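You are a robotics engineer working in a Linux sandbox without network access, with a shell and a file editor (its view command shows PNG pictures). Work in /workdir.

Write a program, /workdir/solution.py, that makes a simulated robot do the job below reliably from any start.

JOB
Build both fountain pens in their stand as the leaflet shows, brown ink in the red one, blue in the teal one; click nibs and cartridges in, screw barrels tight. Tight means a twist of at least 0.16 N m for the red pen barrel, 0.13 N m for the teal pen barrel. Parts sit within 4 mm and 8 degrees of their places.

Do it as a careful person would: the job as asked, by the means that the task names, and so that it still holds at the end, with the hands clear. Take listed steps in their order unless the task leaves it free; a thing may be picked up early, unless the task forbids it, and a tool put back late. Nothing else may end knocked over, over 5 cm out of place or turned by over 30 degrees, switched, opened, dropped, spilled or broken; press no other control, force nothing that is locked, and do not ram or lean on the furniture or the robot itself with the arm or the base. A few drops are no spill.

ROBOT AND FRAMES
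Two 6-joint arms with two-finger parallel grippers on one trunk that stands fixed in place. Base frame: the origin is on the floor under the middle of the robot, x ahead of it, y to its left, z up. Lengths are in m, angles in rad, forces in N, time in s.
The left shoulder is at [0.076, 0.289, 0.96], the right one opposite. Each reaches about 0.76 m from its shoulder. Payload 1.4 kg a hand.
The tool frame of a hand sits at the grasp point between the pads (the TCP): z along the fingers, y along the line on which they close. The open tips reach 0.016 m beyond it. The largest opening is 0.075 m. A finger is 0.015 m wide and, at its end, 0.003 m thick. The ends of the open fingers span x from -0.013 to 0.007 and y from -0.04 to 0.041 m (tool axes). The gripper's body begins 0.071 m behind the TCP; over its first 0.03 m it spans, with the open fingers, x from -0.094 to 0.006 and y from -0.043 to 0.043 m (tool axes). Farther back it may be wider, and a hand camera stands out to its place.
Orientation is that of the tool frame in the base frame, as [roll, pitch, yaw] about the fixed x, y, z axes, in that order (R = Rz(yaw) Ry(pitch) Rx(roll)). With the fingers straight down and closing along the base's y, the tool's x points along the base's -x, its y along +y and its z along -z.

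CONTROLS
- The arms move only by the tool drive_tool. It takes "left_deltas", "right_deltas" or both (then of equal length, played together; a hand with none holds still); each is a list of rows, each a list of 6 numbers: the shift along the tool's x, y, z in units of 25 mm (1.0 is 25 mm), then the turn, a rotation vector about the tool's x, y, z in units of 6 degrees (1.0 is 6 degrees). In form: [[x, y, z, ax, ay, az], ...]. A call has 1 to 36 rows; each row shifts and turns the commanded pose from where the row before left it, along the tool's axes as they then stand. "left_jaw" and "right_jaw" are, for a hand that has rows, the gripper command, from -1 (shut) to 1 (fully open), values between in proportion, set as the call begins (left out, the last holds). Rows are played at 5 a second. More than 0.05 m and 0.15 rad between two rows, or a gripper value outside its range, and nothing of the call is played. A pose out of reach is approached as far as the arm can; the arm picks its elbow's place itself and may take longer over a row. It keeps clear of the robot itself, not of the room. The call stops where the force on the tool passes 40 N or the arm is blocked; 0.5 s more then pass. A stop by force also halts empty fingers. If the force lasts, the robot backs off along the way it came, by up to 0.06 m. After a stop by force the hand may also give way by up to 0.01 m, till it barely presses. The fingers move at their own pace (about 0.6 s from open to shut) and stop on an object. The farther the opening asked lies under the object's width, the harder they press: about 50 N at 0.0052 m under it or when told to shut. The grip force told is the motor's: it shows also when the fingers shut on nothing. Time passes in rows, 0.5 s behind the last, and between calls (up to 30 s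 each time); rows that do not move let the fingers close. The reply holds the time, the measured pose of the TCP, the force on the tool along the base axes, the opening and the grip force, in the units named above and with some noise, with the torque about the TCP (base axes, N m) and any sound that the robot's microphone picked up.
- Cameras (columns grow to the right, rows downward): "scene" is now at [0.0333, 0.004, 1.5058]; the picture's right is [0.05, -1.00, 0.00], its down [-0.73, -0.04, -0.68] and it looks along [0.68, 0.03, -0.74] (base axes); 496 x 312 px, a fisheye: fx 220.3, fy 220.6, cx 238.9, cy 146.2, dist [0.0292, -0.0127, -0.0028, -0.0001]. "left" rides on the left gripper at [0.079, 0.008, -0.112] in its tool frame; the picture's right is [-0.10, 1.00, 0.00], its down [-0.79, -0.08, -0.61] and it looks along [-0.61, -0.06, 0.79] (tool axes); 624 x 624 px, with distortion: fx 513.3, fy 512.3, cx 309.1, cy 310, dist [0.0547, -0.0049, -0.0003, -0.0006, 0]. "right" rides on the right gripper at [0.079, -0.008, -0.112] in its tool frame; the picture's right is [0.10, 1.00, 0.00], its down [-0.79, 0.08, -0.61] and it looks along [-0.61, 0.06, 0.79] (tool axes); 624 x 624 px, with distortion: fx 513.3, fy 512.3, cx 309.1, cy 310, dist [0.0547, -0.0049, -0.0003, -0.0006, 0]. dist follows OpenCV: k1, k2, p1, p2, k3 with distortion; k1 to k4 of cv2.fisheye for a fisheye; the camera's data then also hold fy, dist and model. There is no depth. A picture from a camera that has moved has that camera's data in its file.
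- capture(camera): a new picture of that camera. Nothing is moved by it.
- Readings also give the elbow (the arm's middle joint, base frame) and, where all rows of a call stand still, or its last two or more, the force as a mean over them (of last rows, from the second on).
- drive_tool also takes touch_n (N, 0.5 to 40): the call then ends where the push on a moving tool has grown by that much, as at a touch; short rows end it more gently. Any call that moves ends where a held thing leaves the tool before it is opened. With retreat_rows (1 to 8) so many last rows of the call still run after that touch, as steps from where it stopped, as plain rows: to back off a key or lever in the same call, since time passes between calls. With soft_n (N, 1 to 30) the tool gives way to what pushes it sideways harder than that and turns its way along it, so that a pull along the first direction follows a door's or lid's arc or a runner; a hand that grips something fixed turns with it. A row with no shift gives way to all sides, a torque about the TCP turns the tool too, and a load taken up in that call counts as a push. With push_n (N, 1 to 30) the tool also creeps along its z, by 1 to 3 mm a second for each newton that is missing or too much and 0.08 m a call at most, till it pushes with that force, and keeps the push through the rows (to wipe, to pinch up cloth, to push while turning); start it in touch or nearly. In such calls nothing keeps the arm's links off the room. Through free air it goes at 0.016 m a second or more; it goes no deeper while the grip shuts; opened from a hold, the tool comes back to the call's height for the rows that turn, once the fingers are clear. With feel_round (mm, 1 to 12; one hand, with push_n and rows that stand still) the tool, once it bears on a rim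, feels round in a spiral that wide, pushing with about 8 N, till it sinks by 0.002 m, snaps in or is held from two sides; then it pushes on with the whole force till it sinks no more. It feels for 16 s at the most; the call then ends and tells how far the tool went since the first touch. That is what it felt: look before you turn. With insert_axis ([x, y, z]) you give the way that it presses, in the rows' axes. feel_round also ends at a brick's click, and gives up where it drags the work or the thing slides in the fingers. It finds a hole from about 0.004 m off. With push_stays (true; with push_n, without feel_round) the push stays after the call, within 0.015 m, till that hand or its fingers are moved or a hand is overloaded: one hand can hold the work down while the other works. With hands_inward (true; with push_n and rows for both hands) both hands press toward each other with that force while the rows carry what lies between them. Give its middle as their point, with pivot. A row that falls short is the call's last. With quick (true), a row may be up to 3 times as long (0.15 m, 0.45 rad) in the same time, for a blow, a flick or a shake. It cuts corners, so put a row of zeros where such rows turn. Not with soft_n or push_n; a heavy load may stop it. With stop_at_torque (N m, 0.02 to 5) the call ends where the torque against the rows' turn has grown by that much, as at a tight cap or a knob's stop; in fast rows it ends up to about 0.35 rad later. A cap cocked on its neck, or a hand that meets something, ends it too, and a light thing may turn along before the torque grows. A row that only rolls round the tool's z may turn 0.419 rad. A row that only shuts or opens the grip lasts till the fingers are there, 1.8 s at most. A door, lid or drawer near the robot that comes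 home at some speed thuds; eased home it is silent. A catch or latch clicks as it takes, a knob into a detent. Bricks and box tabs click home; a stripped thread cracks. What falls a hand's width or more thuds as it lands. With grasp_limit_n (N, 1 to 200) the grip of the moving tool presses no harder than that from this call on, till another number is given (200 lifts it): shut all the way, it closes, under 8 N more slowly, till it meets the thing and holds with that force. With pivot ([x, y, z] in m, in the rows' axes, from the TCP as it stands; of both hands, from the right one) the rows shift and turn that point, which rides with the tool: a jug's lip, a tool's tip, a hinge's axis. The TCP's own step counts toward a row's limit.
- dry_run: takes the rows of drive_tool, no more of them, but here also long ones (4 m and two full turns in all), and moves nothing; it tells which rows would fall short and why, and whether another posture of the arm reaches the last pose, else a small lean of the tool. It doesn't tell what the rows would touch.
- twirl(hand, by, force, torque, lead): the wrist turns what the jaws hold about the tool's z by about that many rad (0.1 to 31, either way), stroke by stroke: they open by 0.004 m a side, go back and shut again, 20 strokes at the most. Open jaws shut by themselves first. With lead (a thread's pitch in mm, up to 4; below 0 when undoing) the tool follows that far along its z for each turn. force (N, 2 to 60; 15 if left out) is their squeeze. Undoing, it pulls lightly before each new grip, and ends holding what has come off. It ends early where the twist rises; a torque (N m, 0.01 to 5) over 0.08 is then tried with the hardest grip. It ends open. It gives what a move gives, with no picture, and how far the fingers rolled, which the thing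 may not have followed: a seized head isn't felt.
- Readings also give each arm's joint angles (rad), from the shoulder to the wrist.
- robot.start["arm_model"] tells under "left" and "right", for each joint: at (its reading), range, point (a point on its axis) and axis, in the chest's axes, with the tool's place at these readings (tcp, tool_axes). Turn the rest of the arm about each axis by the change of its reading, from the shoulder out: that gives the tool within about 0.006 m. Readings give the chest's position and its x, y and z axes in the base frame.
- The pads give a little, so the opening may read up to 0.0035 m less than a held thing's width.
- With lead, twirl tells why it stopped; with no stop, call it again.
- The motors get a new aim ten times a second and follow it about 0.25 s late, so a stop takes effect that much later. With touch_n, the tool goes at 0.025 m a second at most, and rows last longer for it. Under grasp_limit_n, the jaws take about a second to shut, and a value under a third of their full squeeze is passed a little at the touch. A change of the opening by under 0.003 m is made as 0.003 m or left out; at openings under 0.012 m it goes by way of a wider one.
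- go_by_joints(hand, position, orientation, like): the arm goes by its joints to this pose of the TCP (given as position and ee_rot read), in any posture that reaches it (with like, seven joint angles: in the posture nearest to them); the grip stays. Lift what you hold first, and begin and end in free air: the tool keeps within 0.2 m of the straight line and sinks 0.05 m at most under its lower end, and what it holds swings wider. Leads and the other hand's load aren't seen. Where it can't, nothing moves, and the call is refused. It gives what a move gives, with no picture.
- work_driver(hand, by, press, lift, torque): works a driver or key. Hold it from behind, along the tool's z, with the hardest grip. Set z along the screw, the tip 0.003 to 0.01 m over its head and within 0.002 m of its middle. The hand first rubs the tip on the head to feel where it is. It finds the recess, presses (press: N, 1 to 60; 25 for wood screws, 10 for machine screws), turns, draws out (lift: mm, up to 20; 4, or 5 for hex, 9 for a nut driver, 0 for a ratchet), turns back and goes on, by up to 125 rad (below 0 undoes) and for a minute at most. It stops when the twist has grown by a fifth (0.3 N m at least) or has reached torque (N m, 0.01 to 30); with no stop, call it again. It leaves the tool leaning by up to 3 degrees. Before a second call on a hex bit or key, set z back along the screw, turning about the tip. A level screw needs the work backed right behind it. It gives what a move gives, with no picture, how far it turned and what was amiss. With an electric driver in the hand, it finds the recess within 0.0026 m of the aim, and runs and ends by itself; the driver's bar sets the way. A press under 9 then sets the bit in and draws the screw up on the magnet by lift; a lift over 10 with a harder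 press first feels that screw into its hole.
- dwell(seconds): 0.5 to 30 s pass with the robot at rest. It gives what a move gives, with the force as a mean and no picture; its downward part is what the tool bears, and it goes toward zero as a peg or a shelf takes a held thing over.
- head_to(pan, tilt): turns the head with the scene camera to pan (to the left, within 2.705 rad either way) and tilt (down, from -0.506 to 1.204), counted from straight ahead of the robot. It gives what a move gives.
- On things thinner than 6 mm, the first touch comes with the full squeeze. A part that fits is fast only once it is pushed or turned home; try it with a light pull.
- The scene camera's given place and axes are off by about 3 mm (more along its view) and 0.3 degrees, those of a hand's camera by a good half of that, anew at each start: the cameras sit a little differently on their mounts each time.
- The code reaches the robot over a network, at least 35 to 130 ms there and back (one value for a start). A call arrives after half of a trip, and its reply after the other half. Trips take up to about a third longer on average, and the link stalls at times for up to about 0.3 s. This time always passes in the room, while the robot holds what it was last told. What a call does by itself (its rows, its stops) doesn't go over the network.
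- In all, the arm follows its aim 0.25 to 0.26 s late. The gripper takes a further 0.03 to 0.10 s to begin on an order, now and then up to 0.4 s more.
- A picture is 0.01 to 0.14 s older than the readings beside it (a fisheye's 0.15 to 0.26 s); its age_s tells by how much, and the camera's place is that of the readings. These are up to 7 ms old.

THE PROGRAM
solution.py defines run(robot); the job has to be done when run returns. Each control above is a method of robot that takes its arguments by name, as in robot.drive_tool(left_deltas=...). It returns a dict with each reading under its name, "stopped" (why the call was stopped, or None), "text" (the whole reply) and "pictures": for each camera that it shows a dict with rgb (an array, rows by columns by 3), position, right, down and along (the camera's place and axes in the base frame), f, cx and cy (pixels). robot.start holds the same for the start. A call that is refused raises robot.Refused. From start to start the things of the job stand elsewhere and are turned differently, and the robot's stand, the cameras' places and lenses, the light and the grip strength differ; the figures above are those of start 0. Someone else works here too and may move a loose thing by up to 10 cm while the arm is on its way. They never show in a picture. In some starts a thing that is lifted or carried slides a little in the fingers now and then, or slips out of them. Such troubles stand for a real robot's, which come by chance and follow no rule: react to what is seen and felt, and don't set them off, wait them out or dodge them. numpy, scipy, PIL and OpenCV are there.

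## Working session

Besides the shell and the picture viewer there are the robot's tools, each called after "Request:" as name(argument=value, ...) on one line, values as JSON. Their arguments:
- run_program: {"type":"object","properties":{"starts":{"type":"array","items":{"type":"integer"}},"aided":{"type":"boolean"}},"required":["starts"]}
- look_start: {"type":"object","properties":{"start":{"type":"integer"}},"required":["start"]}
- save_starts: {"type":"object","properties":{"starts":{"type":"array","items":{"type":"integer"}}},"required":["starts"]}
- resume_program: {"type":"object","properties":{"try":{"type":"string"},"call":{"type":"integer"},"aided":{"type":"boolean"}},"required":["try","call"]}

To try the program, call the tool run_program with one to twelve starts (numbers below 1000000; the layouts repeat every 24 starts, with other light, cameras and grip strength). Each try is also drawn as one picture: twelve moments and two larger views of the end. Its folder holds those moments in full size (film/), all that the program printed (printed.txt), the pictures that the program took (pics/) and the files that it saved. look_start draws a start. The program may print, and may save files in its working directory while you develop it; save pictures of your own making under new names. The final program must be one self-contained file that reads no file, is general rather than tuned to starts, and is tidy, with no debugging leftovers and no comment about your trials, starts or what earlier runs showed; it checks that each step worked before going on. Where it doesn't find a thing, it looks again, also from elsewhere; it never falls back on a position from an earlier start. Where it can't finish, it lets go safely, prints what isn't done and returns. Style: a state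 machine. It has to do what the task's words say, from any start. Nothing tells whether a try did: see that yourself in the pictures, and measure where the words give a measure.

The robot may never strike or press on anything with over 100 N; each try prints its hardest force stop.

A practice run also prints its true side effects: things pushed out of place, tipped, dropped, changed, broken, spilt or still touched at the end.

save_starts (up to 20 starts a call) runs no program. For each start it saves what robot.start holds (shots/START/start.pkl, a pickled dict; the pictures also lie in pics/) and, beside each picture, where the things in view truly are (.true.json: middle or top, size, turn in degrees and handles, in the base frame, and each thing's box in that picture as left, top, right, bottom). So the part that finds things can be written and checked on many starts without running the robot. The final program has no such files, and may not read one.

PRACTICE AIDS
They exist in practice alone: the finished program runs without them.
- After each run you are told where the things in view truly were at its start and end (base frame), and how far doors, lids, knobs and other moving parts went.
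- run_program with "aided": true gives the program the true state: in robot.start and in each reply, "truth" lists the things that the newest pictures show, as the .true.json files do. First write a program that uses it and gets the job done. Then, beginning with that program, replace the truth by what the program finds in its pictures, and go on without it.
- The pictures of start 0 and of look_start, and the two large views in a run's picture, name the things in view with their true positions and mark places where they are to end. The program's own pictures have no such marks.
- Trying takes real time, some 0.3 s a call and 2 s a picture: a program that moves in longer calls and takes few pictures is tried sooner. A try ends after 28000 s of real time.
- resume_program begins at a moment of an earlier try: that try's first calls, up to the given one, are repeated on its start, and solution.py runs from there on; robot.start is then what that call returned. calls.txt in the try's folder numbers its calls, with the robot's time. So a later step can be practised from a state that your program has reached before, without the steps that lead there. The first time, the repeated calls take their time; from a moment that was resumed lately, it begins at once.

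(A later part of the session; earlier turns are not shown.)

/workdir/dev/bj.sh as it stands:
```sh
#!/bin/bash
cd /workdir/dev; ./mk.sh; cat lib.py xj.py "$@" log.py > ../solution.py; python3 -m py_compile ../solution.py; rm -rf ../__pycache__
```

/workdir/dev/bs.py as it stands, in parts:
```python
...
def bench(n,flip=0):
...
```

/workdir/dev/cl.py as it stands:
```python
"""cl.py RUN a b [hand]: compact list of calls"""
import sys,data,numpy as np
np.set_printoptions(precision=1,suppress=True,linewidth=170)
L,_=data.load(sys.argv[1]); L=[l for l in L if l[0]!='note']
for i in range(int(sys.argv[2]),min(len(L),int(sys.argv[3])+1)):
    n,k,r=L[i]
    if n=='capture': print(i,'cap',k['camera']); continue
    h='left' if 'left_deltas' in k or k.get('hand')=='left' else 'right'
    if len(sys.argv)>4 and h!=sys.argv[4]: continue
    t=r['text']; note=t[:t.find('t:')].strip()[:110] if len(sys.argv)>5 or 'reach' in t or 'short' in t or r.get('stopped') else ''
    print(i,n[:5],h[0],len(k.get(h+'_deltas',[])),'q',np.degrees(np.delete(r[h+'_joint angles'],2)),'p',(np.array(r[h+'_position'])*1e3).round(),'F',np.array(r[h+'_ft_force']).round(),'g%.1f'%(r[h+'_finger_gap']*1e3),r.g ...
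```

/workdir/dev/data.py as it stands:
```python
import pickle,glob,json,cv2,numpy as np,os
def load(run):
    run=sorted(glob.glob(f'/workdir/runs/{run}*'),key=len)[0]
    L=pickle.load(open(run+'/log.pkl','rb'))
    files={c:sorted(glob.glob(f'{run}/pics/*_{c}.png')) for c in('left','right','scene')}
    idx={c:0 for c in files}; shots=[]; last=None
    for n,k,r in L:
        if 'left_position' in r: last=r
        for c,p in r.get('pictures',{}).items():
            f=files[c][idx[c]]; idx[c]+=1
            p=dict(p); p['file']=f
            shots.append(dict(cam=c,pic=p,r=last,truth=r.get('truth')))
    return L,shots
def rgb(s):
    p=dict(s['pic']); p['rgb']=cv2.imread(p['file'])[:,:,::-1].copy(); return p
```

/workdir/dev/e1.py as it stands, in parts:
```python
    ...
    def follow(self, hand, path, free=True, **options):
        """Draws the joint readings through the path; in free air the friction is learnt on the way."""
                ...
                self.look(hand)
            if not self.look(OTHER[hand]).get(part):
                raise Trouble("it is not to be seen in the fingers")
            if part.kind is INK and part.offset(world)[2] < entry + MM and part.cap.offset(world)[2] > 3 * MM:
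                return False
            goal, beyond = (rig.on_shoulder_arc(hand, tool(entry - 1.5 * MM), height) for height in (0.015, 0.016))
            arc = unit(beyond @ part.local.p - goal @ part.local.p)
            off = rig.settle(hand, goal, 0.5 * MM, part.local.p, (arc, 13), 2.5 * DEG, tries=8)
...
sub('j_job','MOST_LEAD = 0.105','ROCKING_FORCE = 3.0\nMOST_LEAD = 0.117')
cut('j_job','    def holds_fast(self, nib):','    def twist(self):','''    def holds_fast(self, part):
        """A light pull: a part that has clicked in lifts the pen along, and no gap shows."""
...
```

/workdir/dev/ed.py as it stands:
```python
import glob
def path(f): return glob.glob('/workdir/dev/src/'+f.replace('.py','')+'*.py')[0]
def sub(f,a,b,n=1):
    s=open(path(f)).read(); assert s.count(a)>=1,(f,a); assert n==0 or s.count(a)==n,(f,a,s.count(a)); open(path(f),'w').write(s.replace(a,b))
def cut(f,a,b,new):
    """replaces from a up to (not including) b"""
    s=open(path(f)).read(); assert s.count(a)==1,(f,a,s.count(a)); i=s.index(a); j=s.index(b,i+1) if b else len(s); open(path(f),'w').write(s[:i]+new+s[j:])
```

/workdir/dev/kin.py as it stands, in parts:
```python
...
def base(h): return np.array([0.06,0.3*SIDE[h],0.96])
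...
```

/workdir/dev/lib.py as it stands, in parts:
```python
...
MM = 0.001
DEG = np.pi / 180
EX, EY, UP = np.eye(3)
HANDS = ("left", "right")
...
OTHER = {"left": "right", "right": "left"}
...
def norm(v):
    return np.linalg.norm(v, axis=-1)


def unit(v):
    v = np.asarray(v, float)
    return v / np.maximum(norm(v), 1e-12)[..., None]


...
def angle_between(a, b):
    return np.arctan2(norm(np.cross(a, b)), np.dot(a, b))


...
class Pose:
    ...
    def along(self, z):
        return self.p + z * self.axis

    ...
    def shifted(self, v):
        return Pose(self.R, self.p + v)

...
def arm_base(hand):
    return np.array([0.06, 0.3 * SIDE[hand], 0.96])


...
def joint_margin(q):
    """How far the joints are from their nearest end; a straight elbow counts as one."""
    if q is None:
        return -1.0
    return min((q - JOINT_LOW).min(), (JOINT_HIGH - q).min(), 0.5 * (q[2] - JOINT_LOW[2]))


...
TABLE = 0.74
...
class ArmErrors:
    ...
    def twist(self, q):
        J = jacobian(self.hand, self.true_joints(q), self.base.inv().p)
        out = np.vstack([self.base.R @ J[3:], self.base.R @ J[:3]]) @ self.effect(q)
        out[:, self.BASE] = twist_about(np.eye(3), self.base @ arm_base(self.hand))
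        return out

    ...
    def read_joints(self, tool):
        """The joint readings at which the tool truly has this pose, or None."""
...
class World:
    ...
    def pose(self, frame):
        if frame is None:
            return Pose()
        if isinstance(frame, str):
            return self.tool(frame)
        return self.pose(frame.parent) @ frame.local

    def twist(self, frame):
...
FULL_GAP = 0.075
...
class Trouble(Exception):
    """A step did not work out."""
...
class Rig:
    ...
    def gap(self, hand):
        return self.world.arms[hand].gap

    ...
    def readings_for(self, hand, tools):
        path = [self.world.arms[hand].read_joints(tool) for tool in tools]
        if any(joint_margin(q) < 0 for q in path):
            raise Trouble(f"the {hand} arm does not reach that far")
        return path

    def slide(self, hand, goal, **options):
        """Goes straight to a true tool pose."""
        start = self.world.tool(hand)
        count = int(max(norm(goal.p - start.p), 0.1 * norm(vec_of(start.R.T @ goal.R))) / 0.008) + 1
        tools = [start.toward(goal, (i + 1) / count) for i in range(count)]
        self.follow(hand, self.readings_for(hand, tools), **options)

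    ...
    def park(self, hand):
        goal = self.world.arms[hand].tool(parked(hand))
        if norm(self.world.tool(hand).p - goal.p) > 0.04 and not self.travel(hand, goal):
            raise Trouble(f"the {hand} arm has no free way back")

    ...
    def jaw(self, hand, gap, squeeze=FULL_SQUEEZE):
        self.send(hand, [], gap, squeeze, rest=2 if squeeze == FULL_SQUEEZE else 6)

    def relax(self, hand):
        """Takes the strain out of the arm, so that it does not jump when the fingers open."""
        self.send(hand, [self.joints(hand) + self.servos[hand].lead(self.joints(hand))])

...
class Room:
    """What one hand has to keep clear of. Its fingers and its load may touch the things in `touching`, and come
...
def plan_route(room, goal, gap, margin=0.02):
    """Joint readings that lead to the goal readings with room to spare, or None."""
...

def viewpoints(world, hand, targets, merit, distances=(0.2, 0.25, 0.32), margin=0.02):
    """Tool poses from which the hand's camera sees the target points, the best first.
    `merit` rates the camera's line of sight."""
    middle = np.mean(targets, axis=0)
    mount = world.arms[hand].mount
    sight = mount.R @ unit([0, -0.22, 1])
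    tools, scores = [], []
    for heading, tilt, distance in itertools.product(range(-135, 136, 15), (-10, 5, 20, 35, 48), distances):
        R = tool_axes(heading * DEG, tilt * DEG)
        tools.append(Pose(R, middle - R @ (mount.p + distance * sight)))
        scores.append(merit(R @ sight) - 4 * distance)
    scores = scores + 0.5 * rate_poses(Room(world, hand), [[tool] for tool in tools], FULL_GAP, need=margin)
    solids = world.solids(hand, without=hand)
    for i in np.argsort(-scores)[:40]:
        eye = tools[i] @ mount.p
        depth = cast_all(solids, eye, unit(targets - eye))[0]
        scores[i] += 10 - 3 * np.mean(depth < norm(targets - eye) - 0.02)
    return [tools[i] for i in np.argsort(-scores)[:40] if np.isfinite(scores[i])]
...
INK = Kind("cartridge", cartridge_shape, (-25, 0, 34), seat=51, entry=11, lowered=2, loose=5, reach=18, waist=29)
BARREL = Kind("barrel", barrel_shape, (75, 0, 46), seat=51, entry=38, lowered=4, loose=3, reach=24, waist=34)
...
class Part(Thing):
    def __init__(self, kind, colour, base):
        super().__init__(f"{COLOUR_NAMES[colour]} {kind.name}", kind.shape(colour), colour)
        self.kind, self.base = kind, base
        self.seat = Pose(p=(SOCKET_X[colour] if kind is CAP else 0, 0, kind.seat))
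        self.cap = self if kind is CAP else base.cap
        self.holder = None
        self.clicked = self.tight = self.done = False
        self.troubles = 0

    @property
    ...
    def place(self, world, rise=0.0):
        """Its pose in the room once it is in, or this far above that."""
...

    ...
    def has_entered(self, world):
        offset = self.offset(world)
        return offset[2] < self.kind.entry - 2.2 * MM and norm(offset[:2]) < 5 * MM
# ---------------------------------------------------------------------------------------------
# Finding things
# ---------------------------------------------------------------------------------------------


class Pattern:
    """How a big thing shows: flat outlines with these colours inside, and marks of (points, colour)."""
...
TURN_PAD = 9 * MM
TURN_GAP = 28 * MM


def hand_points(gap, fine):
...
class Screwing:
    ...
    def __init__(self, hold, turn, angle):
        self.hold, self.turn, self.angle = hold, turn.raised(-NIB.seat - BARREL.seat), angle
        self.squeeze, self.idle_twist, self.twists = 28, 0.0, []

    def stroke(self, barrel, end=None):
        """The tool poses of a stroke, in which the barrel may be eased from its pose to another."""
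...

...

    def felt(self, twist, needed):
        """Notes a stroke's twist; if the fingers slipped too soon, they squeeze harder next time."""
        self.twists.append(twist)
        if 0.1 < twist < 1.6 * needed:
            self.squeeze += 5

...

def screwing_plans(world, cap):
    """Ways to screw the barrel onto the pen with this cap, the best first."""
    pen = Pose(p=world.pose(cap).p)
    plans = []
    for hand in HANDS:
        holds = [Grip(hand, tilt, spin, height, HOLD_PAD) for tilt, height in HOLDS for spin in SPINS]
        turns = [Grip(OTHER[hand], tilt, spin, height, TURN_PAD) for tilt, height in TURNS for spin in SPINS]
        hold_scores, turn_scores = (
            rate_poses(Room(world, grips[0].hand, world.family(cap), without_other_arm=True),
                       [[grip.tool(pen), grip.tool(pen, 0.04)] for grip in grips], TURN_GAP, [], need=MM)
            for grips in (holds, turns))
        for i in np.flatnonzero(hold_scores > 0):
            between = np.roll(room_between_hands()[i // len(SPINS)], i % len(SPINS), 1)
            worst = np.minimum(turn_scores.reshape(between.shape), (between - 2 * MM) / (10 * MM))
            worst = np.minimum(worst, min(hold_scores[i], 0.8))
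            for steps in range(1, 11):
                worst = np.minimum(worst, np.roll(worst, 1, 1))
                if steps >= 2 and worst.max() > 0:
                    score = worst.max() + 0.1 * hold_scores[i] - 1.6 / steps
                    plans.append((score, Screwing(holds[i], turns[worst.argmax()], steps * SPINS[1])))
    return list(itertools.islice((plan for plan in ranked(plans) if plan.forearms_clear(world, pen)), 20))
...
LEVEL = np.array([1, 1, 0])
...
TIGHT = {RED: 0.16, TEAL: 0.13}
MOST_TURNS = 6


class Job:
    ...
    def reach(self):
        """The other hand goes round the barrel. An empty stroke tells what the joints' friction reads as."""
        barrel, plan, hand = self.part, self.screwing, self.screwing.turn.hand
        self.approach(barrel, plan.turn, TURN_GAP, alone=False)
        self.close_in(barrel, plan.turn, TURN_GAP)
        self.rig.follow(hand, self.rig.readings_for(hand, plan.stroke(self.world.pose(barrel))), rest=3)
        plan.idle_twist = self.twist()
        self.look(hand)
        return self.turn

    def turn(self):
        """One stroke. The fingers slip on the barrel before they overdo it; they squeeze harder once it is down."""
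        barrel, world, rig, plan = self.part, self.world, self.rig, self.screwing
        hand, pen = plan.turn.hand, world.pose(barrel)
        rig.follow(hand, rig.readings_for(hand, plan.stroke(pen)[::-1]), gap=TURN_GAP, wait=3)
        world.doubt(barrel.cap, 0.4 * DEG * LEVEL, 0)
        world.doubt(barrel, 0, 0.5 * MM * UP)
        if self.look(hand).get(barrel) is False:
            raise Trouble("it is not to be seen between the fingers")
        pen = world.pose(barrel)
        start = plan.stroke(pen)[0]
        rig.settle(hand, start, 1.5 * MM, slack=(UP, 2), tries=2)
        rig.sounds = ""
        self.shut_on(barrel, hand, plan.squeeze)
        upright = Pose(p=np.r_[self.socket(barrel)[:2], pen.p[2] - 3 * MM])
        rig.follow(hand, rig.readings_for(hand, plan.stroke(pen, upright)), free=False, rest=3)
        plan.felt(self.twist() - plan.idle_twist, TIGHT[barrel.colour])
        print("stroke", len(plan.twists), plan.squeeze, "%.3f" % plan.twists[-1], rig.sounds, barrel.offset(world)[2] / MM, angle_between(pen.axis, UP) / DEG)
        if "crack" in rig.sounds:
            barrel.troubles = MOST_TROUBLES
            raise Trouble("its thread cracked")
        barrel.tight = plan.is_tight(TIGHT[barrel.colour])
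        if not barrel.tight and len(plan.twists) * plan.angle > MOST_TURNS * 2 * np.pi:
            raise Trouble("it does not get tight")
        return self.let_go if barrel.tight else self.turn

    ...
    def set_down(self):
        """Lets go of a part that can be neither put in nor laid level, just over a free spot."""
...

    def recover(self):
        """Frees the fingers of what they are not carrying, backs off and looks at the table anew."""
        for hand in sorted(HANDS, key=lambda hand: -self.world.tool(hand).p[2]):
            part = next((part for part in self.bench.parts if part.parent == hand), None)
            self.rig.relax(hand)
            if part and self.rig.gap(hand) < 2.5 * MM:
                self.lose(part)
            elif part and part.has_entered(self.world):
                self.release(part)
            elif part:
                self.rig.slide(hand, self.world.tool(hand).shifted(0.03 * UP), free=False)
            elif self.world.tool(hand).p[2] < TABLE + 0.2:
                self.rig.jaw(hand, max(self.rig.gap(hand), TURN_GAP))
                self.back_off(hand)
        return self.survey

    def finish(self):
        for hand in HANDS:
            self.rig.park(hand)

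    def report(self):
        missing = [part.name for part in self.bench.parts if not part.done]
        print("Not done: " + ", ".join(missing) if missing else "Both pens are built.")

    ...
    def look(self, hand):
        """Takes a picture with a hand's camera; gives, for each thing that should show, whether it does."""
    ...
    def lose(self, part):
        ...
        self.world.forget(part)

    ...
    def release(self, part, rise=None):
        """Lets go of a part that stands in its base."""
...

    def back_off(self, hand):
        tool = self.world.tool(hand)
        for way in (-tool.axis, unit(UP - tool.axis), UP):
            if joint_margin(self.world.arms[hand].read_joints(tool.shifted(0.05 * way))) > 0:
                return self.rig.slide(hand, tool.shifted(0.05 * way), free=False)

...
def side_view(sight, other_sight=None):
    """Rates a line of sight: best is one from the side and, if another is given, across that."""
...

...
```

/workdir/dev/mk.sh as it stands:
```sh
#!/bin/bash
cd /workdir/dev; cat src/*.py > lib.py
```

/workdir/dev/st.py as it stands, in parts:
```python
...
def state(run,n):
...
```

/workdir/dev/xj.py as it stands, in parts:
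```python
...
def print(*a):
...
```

```bash
cd /workdir/dev; cat > e2.py <<'EOF'
from ed import *
cut('h_grips','    def felt(self, twist, needed):','def screwing_plans','''    def felt(self, twist, turned, needed):
        """Notes a stroke's twist. What is read while the thread still runs free is the arms' own friction.
        If the fingers slip too soon on the seated barrel, they squeeze harder next time."""
        if turned < 0.88 * THREAD:
            self.free_twists.append(twist)
            return
        self.twists.append(twist - np.median(self.free_twists[-9:]))
        if (self.twists[-1] > 0.08 or turned > 1.1 * THREAD) and self.twists[-1] < 1.5 * needed:
            self.squeeze += 5

    def is_tight(self, needed):
        """Two of the last strokes well over the twist that is needed or, if the fingers give no more, just over."""
        second_best = sorted(([0] * 4 + self.twists)[-4:])[2]
        return second_best > needed * (1.35 if self.squeeze < 60 else 1.0)


''')
sub('h_grips','self.squeeze, self.idle_twist, self.twists = 28, 0.0, []','self.squeeze, self.free_twists, self.twists = 28, [], []')
sub('h_grips','TURN_GAP = 28 * MM\n','TURN_GAP = 28 * MM\nTHREAD = 3 * 2 * np.pi\n')
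sub('f2_kinds','        self.troubles = 0\n','        self.troubles = self.turned = 0\n')
sub('j_job','''        self.rig.follow(hand, self.rig.readings_for(hand, plan.stroke(self.world.pose(barrel))), rest=3)
        plan.idle_twist = self.twist()
''','''        self.rig.follow(hand, self.rig.readings_for(hand, plan.stroke(self.world.pose(barrel))), free=False, rest=3)
        plan.free_twists.append(self.twist())
''')
cut('j_job','        plan.felt(self.twist()','        if "crack" in rig.sounds:','''        barrel.turned += plan.angle
        plan.felt(self.twist(), barrel.turned, TIGHT[barrel.colour])
        print("stroke", round(barrel.turned / DEG), plan.squeeze, "%.3f" % self.twist(), rig.sounds, barrel.offset(world)[2] / MM, angle_between(pen.axis, UP) / DEG)
''')
sub('j_job','''        if not barrel.tight and len(plan.twists) * plan.angle > MOST_TURNS * 2 * np.pi:''','''        if not barrel.tight and len(plan.twists) * plan.angle > 1.2 * THREAD:''')
sub('j_job','MOST_TURNS = 6\n','')
cut('j_job','    def recover(self):','    def report(self):','''    def recover(self):
        """Frees the fingers of what they are not carrying, backs off and looks at the table anew."""
        for hand in sorted(HANDS, key=lambda hand: -self.world.tool(hand).p[2]):
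            with contextlib.suppress(Trouble):
                self.withdraw(hand)
        return self.survey

    def finish(self):
        """Leaves both hands empty and clear of the table."""
        for part in self.bench.parts:
            if part.held:
                self.part = part
                with contextlib.suppress(Trouble):
                    self.set_down()
        self.recover()
        for hand in HANDS:
            with contextlib.suppress(Trouble):
                self.rig.park(hand)

''')
cut('j_job','    def back_off(self, hand):','    def holds_fast','''    def withdraw(self, hand):
        """Takes a hand up from the work. It keeps a part unless that stands in its base."""
        world, rig = self.world, self.rig
        part = next((part for part in self.bench.parts if part.parent == hand), None)
        if part and rig.gap(hand) < 2.5 * MM:
            self.lose(part)
        if part and part.held and (part.has_entered(world) or part.in_mouth(world)):
            self.release(part)
        elif world.tool(hand).p[2] < TABLE + 0.2:
            rig.relax(hand)
            if not (part and part.held):
                rig.jaw(hand, max(rig.gap(hand), TURN_GAP))
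            self.back_off(hand, upward=bool(part))

    def back_off(self, hand, upward=False):
        tool = self.world.tool(hand)
        inward = unit((arm_base(hand) - tool.p) * LEVEL)
        for way in (UP, unit(UP + 0.4 * inward), unit(UP + inward)) if upward else (-tool.axis, unit(UP - tool.axis), UP):
            if joint_margin(self.world.arms[hand].read_joints(tool.shifted(0.05 * way))) > 0:
                return self.rig.slide(hand, tool.shifted(0.05 * way), free=False)

''')
sub('f2_kinds','''        return offset[2] < self.kind.entry - 2.2 * MM and norm(offset[:2]) < 5 * MM
''','''        return offset[2] < self.kind.entry - 2.2 * MM and norm(offset[:2]) < 5 * MM

    def in_mouth(self, world):
        """A cartridge is gripped by the nib section as soon as its neck is in."""
        offset = self.offset(world)
        return self.kind is INK and offset[2] < self.kind.entry + MM and norm(offset[:2]) < 1.5 * MM
''')
sub('j_job','''            if not self.look(OTHER[hand]).get(part):
                raise Trouble("it is not to be seen in the fingers")
            if part.kind is INK and part.offset(world)[2] < part.kind.entry + MM and part.cap.offset(world)[2] > 3 * MM:
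                return False
''','''            self.look(OTHER[hand])
            if part.in_mouth(world) and part.cap.offset(world)[2] > 3 * MM:
                return False
            if not self.seen.get(part):
                raise Trouble("it is not to be seen in the fingers")
''')
EOF
python e2.py && ./mk.sh && ./tr.sh 022_start17 | head -c 2300; cat st.py | head -40
```

```text
pick teal cap @6 #1 ; !the left arm does not follow
pick teal cap @27 #4
insert teal cap @42 #8 ; lo [-1.0 12 24] T T ; lo [ 1.6 13 25] T T ; lo [-0.6 -1.6 2.0] - T ; ck [-0.1 0.1 0.5]
pick red cap @86 #27
insert red cap @97 #31 ; lo [ 0.9 -0.6 6.7] - T ; ck [ 0.1 -0.3 0.5]
pick teal nib @123 #40
insert teal nib @138 #44
lay teal nib @138 #44
pick teal nib @149 #46
insert teal nib @163 #50 ; lo [-0.7 -0.8 11] - T ; ck [-0.3 0.1 1.1]
press teal nib @185 #59 5 9 13* ; ck [ 0.1 -0.1 -0.6]
pick red nib @209 #64
insert red nib @224 #68 ; !the other hand finds no place to watch from
   (x8 more)
lay red nib @314 #77
pick blue ink @325 #79
insert blue ink @337 #83 ; lo [0.8 0.2 8.5] T T
press blue ink @354 #90 5 9 13 16* ; ck [0.1 0.2 0.0]
pick teal barrel @364 #92
insert teal barrel @376 #96 ; lo [0.1 0.6 3.6] T T ; ck [0.1 0.4 3.1]
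hold teal barrel @394 #105 ; plan right 71 50 59 80 310 64 30
reach teal barrel @409 #108 12 11 6 8 12 14 6 11 12 12 15 14 14 11 14 16 16 7 19 16 19 16 ; The teal barrel took a twist of 0.19 N m. ; ck [ 0.6 -0.3 1.6]
finish  @539 #136 ; Not done: red nib, brown ink, red barrel
"""state(run,n) -> world, bench, view, as before look n; truth(run,n)"""
import os,pickle,functools,glob
os.environ['OMP_NUM_THREADS']='1'
from lib import *
import data
np.set_printoptions(precision=2,suppress=True,linewidth=170)
@functools.lru_cache(4)
def _load(run):
    f=f'/workdir/runs/{run}/states.pkl'
    return pickle.load(open(f,'rb')),data.load(run)
def count(run): return sorted(n for n,s in _load(run)[0].items() if 'pic' in s)
def state(run,n):
    S,(L,shots)=_load(run); s=S[n]
    w=World({h:Pose(*a[4]) for h,a in s['arms'].items()}); b=Bench(w); w.cov=s['cov'].copy()
    for h,(v,q,lash,gap,m,k) in s['arms'].items():
        a=w.arms[h]; a.set(v.copy()); a.q=q; a.lash=lash; a.gap=gap; a.mount_known=k
    N={p.name:p for p in b.parts}; N.update(stand=b.stand,holder0=b.holders[0],holder1=b.holders[1],peg0=Thing('peg',PEG),peg1=Thing('peg',PEG))
    for p in b.parts:
        p.slot=s['slots'][p.name]; p.done,p.clicked,p.troubles,i=s['parts'][p.name]; p.holder=None if i is None else b.holders[i]
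    for name,parent,loc,piv,slot in s['things']:
        t=N[name]; t.parent=N.get(parent,parent); t.local=Pose(*loc); t.pivot=piv; t.slot=slot; w.things.append(t)
    w.scenery=[(LEAFLET,Pose(*p)) for p in s['scenery']]
    b.N=N; b.part=N.get(s['part']); b.call=s['call']
    if 'pic' not in s: return w,b,None
    sh=shots[s['pic']]; v=View(sh['cam'],data.rgb(sh)); b.shot=sh
    sc=[x for x in shots[:s['pic']] if x['cam']=='scene']; b.overview=View('scene',data.rgb(sc[-1]))
    return w,b,v
TN={'cap':'desk pen cap','nib section':'nib section','cartridge':'ink cartridge','barrel':'pen barrel'}
def truth(run,n,name):
    """latest truth of a part or 'pen stand' at look n: centre, yaw, tilt, age in pictures"""
    S,(L,shots)=_load(run); i=S[n]['pic']
    c,_,k=name.partition(' '); name=c+' '+TN[k] if k in TN else name
    for j in range(i,-1,-1):
        for t in shots[j]['truth'] or []:
            if t['name']==name: return np.array(t['centre']),t['yaw'],t['tilt'],i-j
def overlay(w,v,label=''):
    im=np.clip(v.image[:,:,::-1],0,255).astype(np.uint8).copy(); e=w.edges(v,w.things)
    if len(e):
        sh,f=v.find_edges(e,2.0)
        for u,d,k in zip(e.uv,sh,f): cv2.circle(im,tuple(np.round(u*8).astype(int)),6,(0,255,0) if k and abs(d)<1.3 else (255,0,255),-1,cv2.LINE_AA,3)
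```

```bash
cd /workdir/dev; export OMP_NUM_THREADS=1; cat > t11.py <<'EOF'
from st import *
import time
w,b,v=state('022_start17',68); part=b.part; hand=part.parent; helper=OTHER[hand]
print(hand,w.tool(hand).p,w.arms[hand].q/DEG,w.tool(helper).p,[ (t.name,w.pose(t).p) for t in w.things if t.name in('stand','red cap')])
mouth=part.place(w,part.kind.entry).p; own=unit((mouth-w.tool(hand)@w.arms[hand].mount.p)*LEVEL)
targets=np.array([mouth,w.pose(part).p,w.pose(part).along(part.kind.reach-.01)])
for dist in((.2,.25,.32),(.4,),(.5,)):
    t=time.time(); V=viewpoints(w,helper,targets,lambda s:side_view(s,own),dist); print(dist,len(V),'%.1fs'%(time.time()-t))
    for T in V[:3]:
        q=w.arms[helper].read_joints(T); s=unit(mouth-T@w.arms[helper].mount.p); print('  ',T.p,s,'%.2f'%side_view(s,own),bool(plan_route(Room(w,helper),q,FULL_GAP)))
EOF
python t11.py; python cl.py 022_start17 6 18 | cut -c1-120 | head -8
```

```text
left [0.52 0.04 0.88] [ 45.05  61.98  58.46  54.5  142.97 -98.11] [ 0.27 -0.42  1.  ] [('stand', array([0.54, 0.1 , 0.74])), ('red cap', array([0.53, 0.05, 0.75]))]
(0.2, 0.25, 0.32) 0 0.1s
(0.4,) 2 0.0s
   [ 0.48 -0.19  0.93] [ 0.2   0.92 -0.34] 0.81 True
   [ 0.42 -0.17  0.93] [ 0.43  0.84 -0.34] 0.58 True
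(0.5,) 7 0.0s
   [ 0.46 -0.28  0.96] [ 0.2   0.92 -0.33] 0.80 True
   [ 0.37 -0.25  0.96] [ 0.43  0.84 -0.33] 0.57 True
   [ 0.27 -0.11  1.03] [ 0.71  0.46 -0.53] 0.74 True
6 cap scene
7 drive l 36 q [ 26.4  38.1  69.3  49.7 108.6  20.6] p [515. 117. 918.] F [-8.  4. -2.] g40.2  
8 drive l 15 q [ 48.3  55.1  56.3  39.8 118.1  40.3] p [479. -90. 856.] F [-6.  7.  0.] g40.2  
9 cap left
10 drive l 10 q [ 44.5  67.4  38.1  46.7 116.1  38.5] p [518. -83. 829.] F [-11.   9.  -0.] g32.0  
11 cap left
12 drive l 4 q [ 44.5  67.8  38.2  46.7 116.   38.3] p [517. -82. 824.] F [-9.  8.  0.] g32.0  
13 drive l 5 q [ 44.5  67.7  37.7  47.2 115.9  38.4] p [518. -82. 828.] F [-2.  0. -4.] g32.0  
```

```bash
cd /workdir/dev; export OMP_NUM_THREADS=1; python lead.py 022_start17 left 13 24 | cut -c1-140; python - <<'EOF'
from ed import *
sub('f1_plan','distances=(0.2, 0.25, 0.32), margin=0.02','distances=(0.2, 0.25, 0.32, 0.4, 0.5), margin=0.02')
EOF
cat > y31.py <<'EOF'
DONE=['red cap','teal cap','red nib section','teal nib section']
STOP=lambda s,name: s.part is not None and s.part.kind is BARREL
EOF
./bj.sh y31.py
```

```text
13 q2 38 dq [ 0.0 -0.2 -0.6  0.6  0.0  0.1] lead [-0.4 -2.8 -0.2  0.5 -1.1 -0.8] F [-2  0 -4]  
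14 q2 24 dq [ -1.3   8.8 -13.7   4.3  -0.4  -0.9] lead [-0.3  1.6 -0.7  0.9 -1.1 -0.7] F [-5  3  0]  
16 q2 26 dq [-0.0  0.1  2.3 -0.4 -0.6  0.2] lead [-0.3  1.4  0.4  1.3 -1.4  0.8] F [-6  6  3]  
17 q2 24 dq [-0.1  0.5 -2.3  1.6 -0.6  0.6] lead [-0.2 -4.1  2.7 -0.3 -0.9  0.9] F [ 3 -2 -2]  
18 q2 29 dq [ 0.4 -2.6  5.0 -2.4  1.4 -0.6] lead [ 0.3 -1.5 -2.3  0.2  1.3 -0.8] F [ 5 -5 -2]  
19 q2 28 dq [-0.2  0.3 -0.5  0.3  0.0  0.0] lead [ 0.1 -1.5  0.3 -0.4 -0.0  0.0] F [ 4 -3 -2]  
21 q2 29 dq [-0.0 -0.1  0.1 -0.1 -0.0 -0.0] lead [-0.1 -1.2 -0.3 -0.1 -0.0  0.1] F [ 2 -3 -2]  
22 q2 28 dq [-0.0  0.1 -0.2  0.1 -0.0 -0.0] lead [-0.1 -1.3 -0.1 -0.2  0.0  0.1] F [ 3 -2  0]  
23 q2 44 dq [  2.0 -13.6  15.3  -2.3   0.8   2.1] lead [ 0.4 -2.3  0.7  1.4  1.4  1.0] F [10 -9 -1]  
24 q2 86 dq [-50.2 -47.0  41.8  16.0 -20.9 -46.0] lead [-0.5 -1.6  0.8  1.5 -1.5 -1.2] F [ 7 -1  3]  
```

Request:
resume_program(try="022_start10", call=243, aided=true)

```text
start 10: the program ran to its end; ended at 617 s after 134 calls; force stops 0; side effects: none; picture: runs/028_start10/film.png
truly, at the start (base frame, m): pen stand middle [0.532, 0.01, 0.756], turned -83.0 degrees; teal desk pen cap middle [0.538, -0.129, 0.794], turned -2.0 degrees; red pen barrel middle [0.537, 0.273, 0.823], turned 21.0 degrees; teal nib section middle [0.425, 0.121, 0.748], turned -103.0 degrees; blue ink cartridge middle [0.444, 0.237, 0.793], turned 21.0 degrees; teal pen barrel middle [0.588, -0.131, 0.823], turned -2.0 degrees; pen part holder middle [0.467, 0.246, 0.772], turned 21.0 degrees
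truly, at the end (base frame, m): pen stand middle [0.531, 0.01, 0.756], turned -84.0 degrees; red desk pen cap middle [0.526, 0.055, 0.778], turned 32.0 degrees; teal desk pen cap middle [0.535, -0.035, 0.778], turned -6.0 degrees; red nib section middle [0.526, 0.055, 0.8], turned 141.0 degrees; brown ink cartridge middle [0.525, 0.055, 0.839], turned 72.0 degrees; red pen barrel middle [0.537, 0.271, 0.823], turned 22.0 degrees; teal nib section middle [0.535, -0.035, 0.8], turned 124.0 degrees; blue ink cartridge middle [0.535, -0.035, 0.839], turned 92.0 degrees; teal pen barrel middle [0.589, -0.131, 0.823], turned -2.0 degrees; pen part holder middle [0.514, -0.128, 0.772], turned -2.0 degrees; pen leaflet middle [0.724, 0.05, 0.873], turned -90.0 degrees; pen part holder middle [0.467, 0.245, 0.772], turned 21.0 degrees
0 troubles; stopped
```

```bash
cd /workdir/dev; grep -v "^  look" ../runs/028_start10/trace.txt | grep -v "^    " | sed 's/  */ /g' | cut -c1-90; grep -c look ../runs/028_start10/trace.txt
```

```text
== survey call 3 t 424 cpu 0
== pick blue cartridge call 8 t 435 cpu 1
== insert blue cartridge call 25 t 463 cpu 2
lined 0.52 [ 1.4 -4.2 25.54]
lined 0.44 [ 1.34 -4.29 26.3 ]
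lowered [ 0.29 -1. 10.34] True True
lowered [-0.59 -2.07 8.28] True True
== press blue cartridge call 60 t 516 cpu 6
press 5 [ 8.3 -0.2 11.1] 
press 9 [-7.8 -1.2 8.7] 
press 13 [ 0.9 -0.5 14.6] 
press 16 [-4.7 -1.6 15.8] snap
== check blue cartridge call 68 t 529 cpu 6
check blue cartridge [0.25 0.24 0.5 ]
The blue cartridge is in.
== pick brown cartridge call 70 t 529 cpu 7
== insert brown cartridge call 89 t 561 cpu 8
lined 0.67 [-2.49 -2.76 25.69]
lined 0.66 [-2.54 -2.9 26.09]
lowered [-0.43 -0.82 8.35] True True
== press brown cartridge call 124 t 605 cpu 10
press 5 [-3.9 1.3 7.9] 
press 9 [-2.9 2.4 10.2] 
press 13 [-2.2 0.2 14.4] 
press 16 [-1. 0.3 18.2] snap
== check brown cartridge call 132 t 617 cpu 10
check brown cartridge [-0.22 -0.03 -1.43]
The brown cartridge is in.
== pick teal barrel call 134 t 617 cpu 10
stopped
25
```

```bash
cd /workdir/dev; cat bj.sh; cat xj.py; cat tr.sh; wc -l src/*.py; ls /workdir/runs | tail -8
```

```text
#!/bin/bash
cd /workdir/dev; ./mk.sh; cat lib.py xj.py "$@" log.py > ../solution.py; python3 -m py_compile ../solution.py; rm -rf ../__pycache__
import pickle,time,traceback
np.set_printoptions(precision=2,suppress=True,linewidth=170)
import builtins
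TRACE=[]
def print(*a):
    TRACE.append(' '.join(map(str,a)))
    with open('trace.txt','a') as f: f.write(TRACE[-1]+'\n')
DONE=[]; LOOSE=[]; STOP=None
class Dev(Job):
    def __init__(s,robot):
        s.robot=robot; s.n=0; s.dump=[]; s.states={}; s.truth={}; s.shim=True; s.t0=time.process_time()
        Job.__init__(s,robot)
        for name in('survey','choose','find','pick','insert','check','press','hold','reach','let_go','lay','set_down','recover','finish'):
            def wrap_(f,name=name):
                def g():
                    if name!='choose': print('== %s %s  call %d t %.0f cpu %.0f'%(name,s.part.name if s.part else '',s.calls(),s.rig.reply['t'],time.process_time()-s.t0))
                    if STOP and STOP(s,name): raise KeyboardInterrupt
                    r=f()
                    if name=='survey' and s.shim: s.apply_shim()
                    return r
                return g
            setattr(s,name,wrap_(getattr(s,name)))
    def calls(s): return len([1 for l in s.robot.L if l[0] not in('note','start')])
    def apply_shim(s):
        s.shim=False
        for p in s.bench.parts:
            if p.name in DONE: s.bench.put_in_base(p,0,.1*MM); p.done=p.clicked=p.tight=True
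            if p.name in LOOSE: s.bench.put_in_base(p,p.kind.loose,3*MM)
        for t in s.world.things: print('   ',t.name,s.world.pose(t).p*1000,'%.0f'%(bearing(s.world.pose(t).R[:,2 if t.parent is None and isinstance(t,Part) else 0])/DEG))
    def pack(s):
        w=s.world; b=s.bench; names={id(t):t.name for t in w.things}
        for i,h in enumerate(b.holders):
            names[id(h)]='holder%d'%i
            for c in w.children(h):
                if c.name=='peg': names[id(c)]='peg%d'%i
        P=lambda p:(p.R,p.p)
        return dict(cov=w.cov.copy(),arms={h:(a.values.copy(),a.q,a.lash,a.gap,P(a.mount),a.mount_known) for h,a in w.arms.items()},
            things=[(names[id(t)],t.parent if t.parent is None or isinstance(t.parent,str) else names.get(id(t.parent),t.parent.name),P(t.local),t.pivot,t.slot) for t in w.things],
            slots={p.name:p.slot for p in b.parts},scenery=[P(p) for _,p in w.scenery],part=s.part and s.part.name,call=s.calls(),
            parts={p.name:(p.done,p.clicked,p.troubles,p.holder and b.holders.index(p.holder)) for p in b.parts})
    def tr(s):
        for l in s.robot.L[-6:]:
            for t in l[2].get('truth',[]): s.truth[t['name']]=t
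    def tell(s,*names):
        s.tr(); return ' '.join('%s'%(t and (t['centre'],t['yaw'],t['tilt']),) for n in names for t in[s.truth.get(n)])
    def look(s,h):
        w=s.world; T0=w.tool(h); s.states[s.n+1]=s.pack(); seen=Job.look(s,h); s.states[s.n+1]['pic']=s.robot.pics(); T1=w.tool(h); s.n+=1; v=s.view
        print('  look',s.n,h[0],'d',((T1.p-T0.p)/MM).round(1),' '.join('%s:%d'%(''.join(x[:3] for x in k.name.split()[:2]),100*k.share) for k in seen))
        im=np.clip(v.image[:,:,::-1],0,255).astype(np.uint8).copy(); e=w.edges(v,w.things)
        if len(e):
            sh,f=v.find_edges(e,2.0)
            for u,d,k in zip(e.uv,sh,f): cv2.circle(im,tuple(np.round(u*8).astype(int)),6,(0,255,0) if k and abs(d)<1.3 else (255,0,255),-1,cv2.LINE_AA,3)
        im=im[::-1,::-1].copy(); cv2.putText(im,'%d %s'%(s.n,h),(5,25),0,0.8,(0,255,255),2); cv2.imwrite('o%03d.jpg'%s.n,im)
        s.dump.append((s.n,h,s.calls(),w.eye(v).R,w.eye(v).p,[(k.name,w.pose(k).R,w.pose(k).p,getattr(k,'share',0) if seen.get(k) else 0) for k in w.things],{a:(w.tool(a).R,w.tool(a).p,s.rig.gap(a)) for a in HANDS}))
        return seen
def main(robot):
    job=JOB(robot)
    try: job.run()
    except KeyboardInterrupt: print('stopped')
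    except Exception: print(traceback.format_exc())
    finally: builtins.print(job.troubles,'troubles;',TRACE[-1][-300:]); pickle.dump(job.dump,open('dump.pkl','wb')); pickle.dump(job.states,open('states.pkl','wb'))
JOB=Dev
#!/bin/bash
# tr.sh RUN [width] : the trace without looks and routine lines; repeated failures are folded
python3 - "$1" "${2:-300}" <<'P'
import sys,re,glob
f=glob.glob('/workdir/runs/%s/trace.txt'%sys.argv[1])[0]; W=int(sys.argv[2]); L=[]; look=0
for l in open(f):
    l=l.rstrip().replace(' section','').replace('cartridge','ink')
    m=re.match(r'  look (\d+)',l)
    if m: look=int(m[1]); continue
    if l.startswith('    ') and 'File' not in l or re.match(r'== (survey|recover|check|let_go)|The .* is in',l): continue
    m=re.match(r'== (\w+) (.*?) +call (\d+)',l)
    if m: L.append('%s %s @%s #%d'%(m[1],m[2],m[3],look+1)); continue
    if not L: L.append('')
    m=re.match(r'press (\d+)',l)
    if m: L[-1]+=' '+m[1]+('*' if 'snap' in l else ''); continue
    m=re.match(r'stroke \d+ (\d+) (\S+)',l)
    if m: L[-1]+=' %d'%round(100*float(m[2]))+('!' if 'crack' in l else ''); continue
    l=re.sub(r'^(red|teal|brown|blue) \w+: ','!',l); l=re.sub(r'^check \w+ \w+','ck',l).replace('lowered','lo').replace('True','T').replace('False','F').replace('None','-')
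    l=re.sub(r'-?\d+\.\d*',lambda m:'%.0f'%float(m[0]) if abs(float(m[0]))>9 else '%.1f'%float(m[0]) if abs(float(m[0]))>.2 or not l.startswith('plan') else '%.0f'%(1000*float(m[0])),l) if 'twist' not in l else l
    L[-1]+=' ; '+re.sub(r' +',' ',l)
prev=None;k=0
for l in L:
    key=re.sub(r'[@#]\d+','',l)
    if key==prev: k+=1; continue
    if k: print('   (x%d more)'%k); k=0
    print(l[:W]); prev=key
if k: print('   (x%d more)'%k)
P
   189 src/a_geom.py
   185 src/b1_shapes.py
    71 src/b2_parts.py
   136 src/c_vision.py
   447 src/d_world.py
   278 src/e_rig.py
   184 src/f1_plan.py
    55 src/f2_kinds.py
   144 src/g_find.py
   271 src/h_grips.py
   125 src/i_bench.py
   567 src/j_job.py
  2652 total
022_start17
022_start5
023_start5
024_start5
025_start5
026_start5
027_start5
028_start10
```

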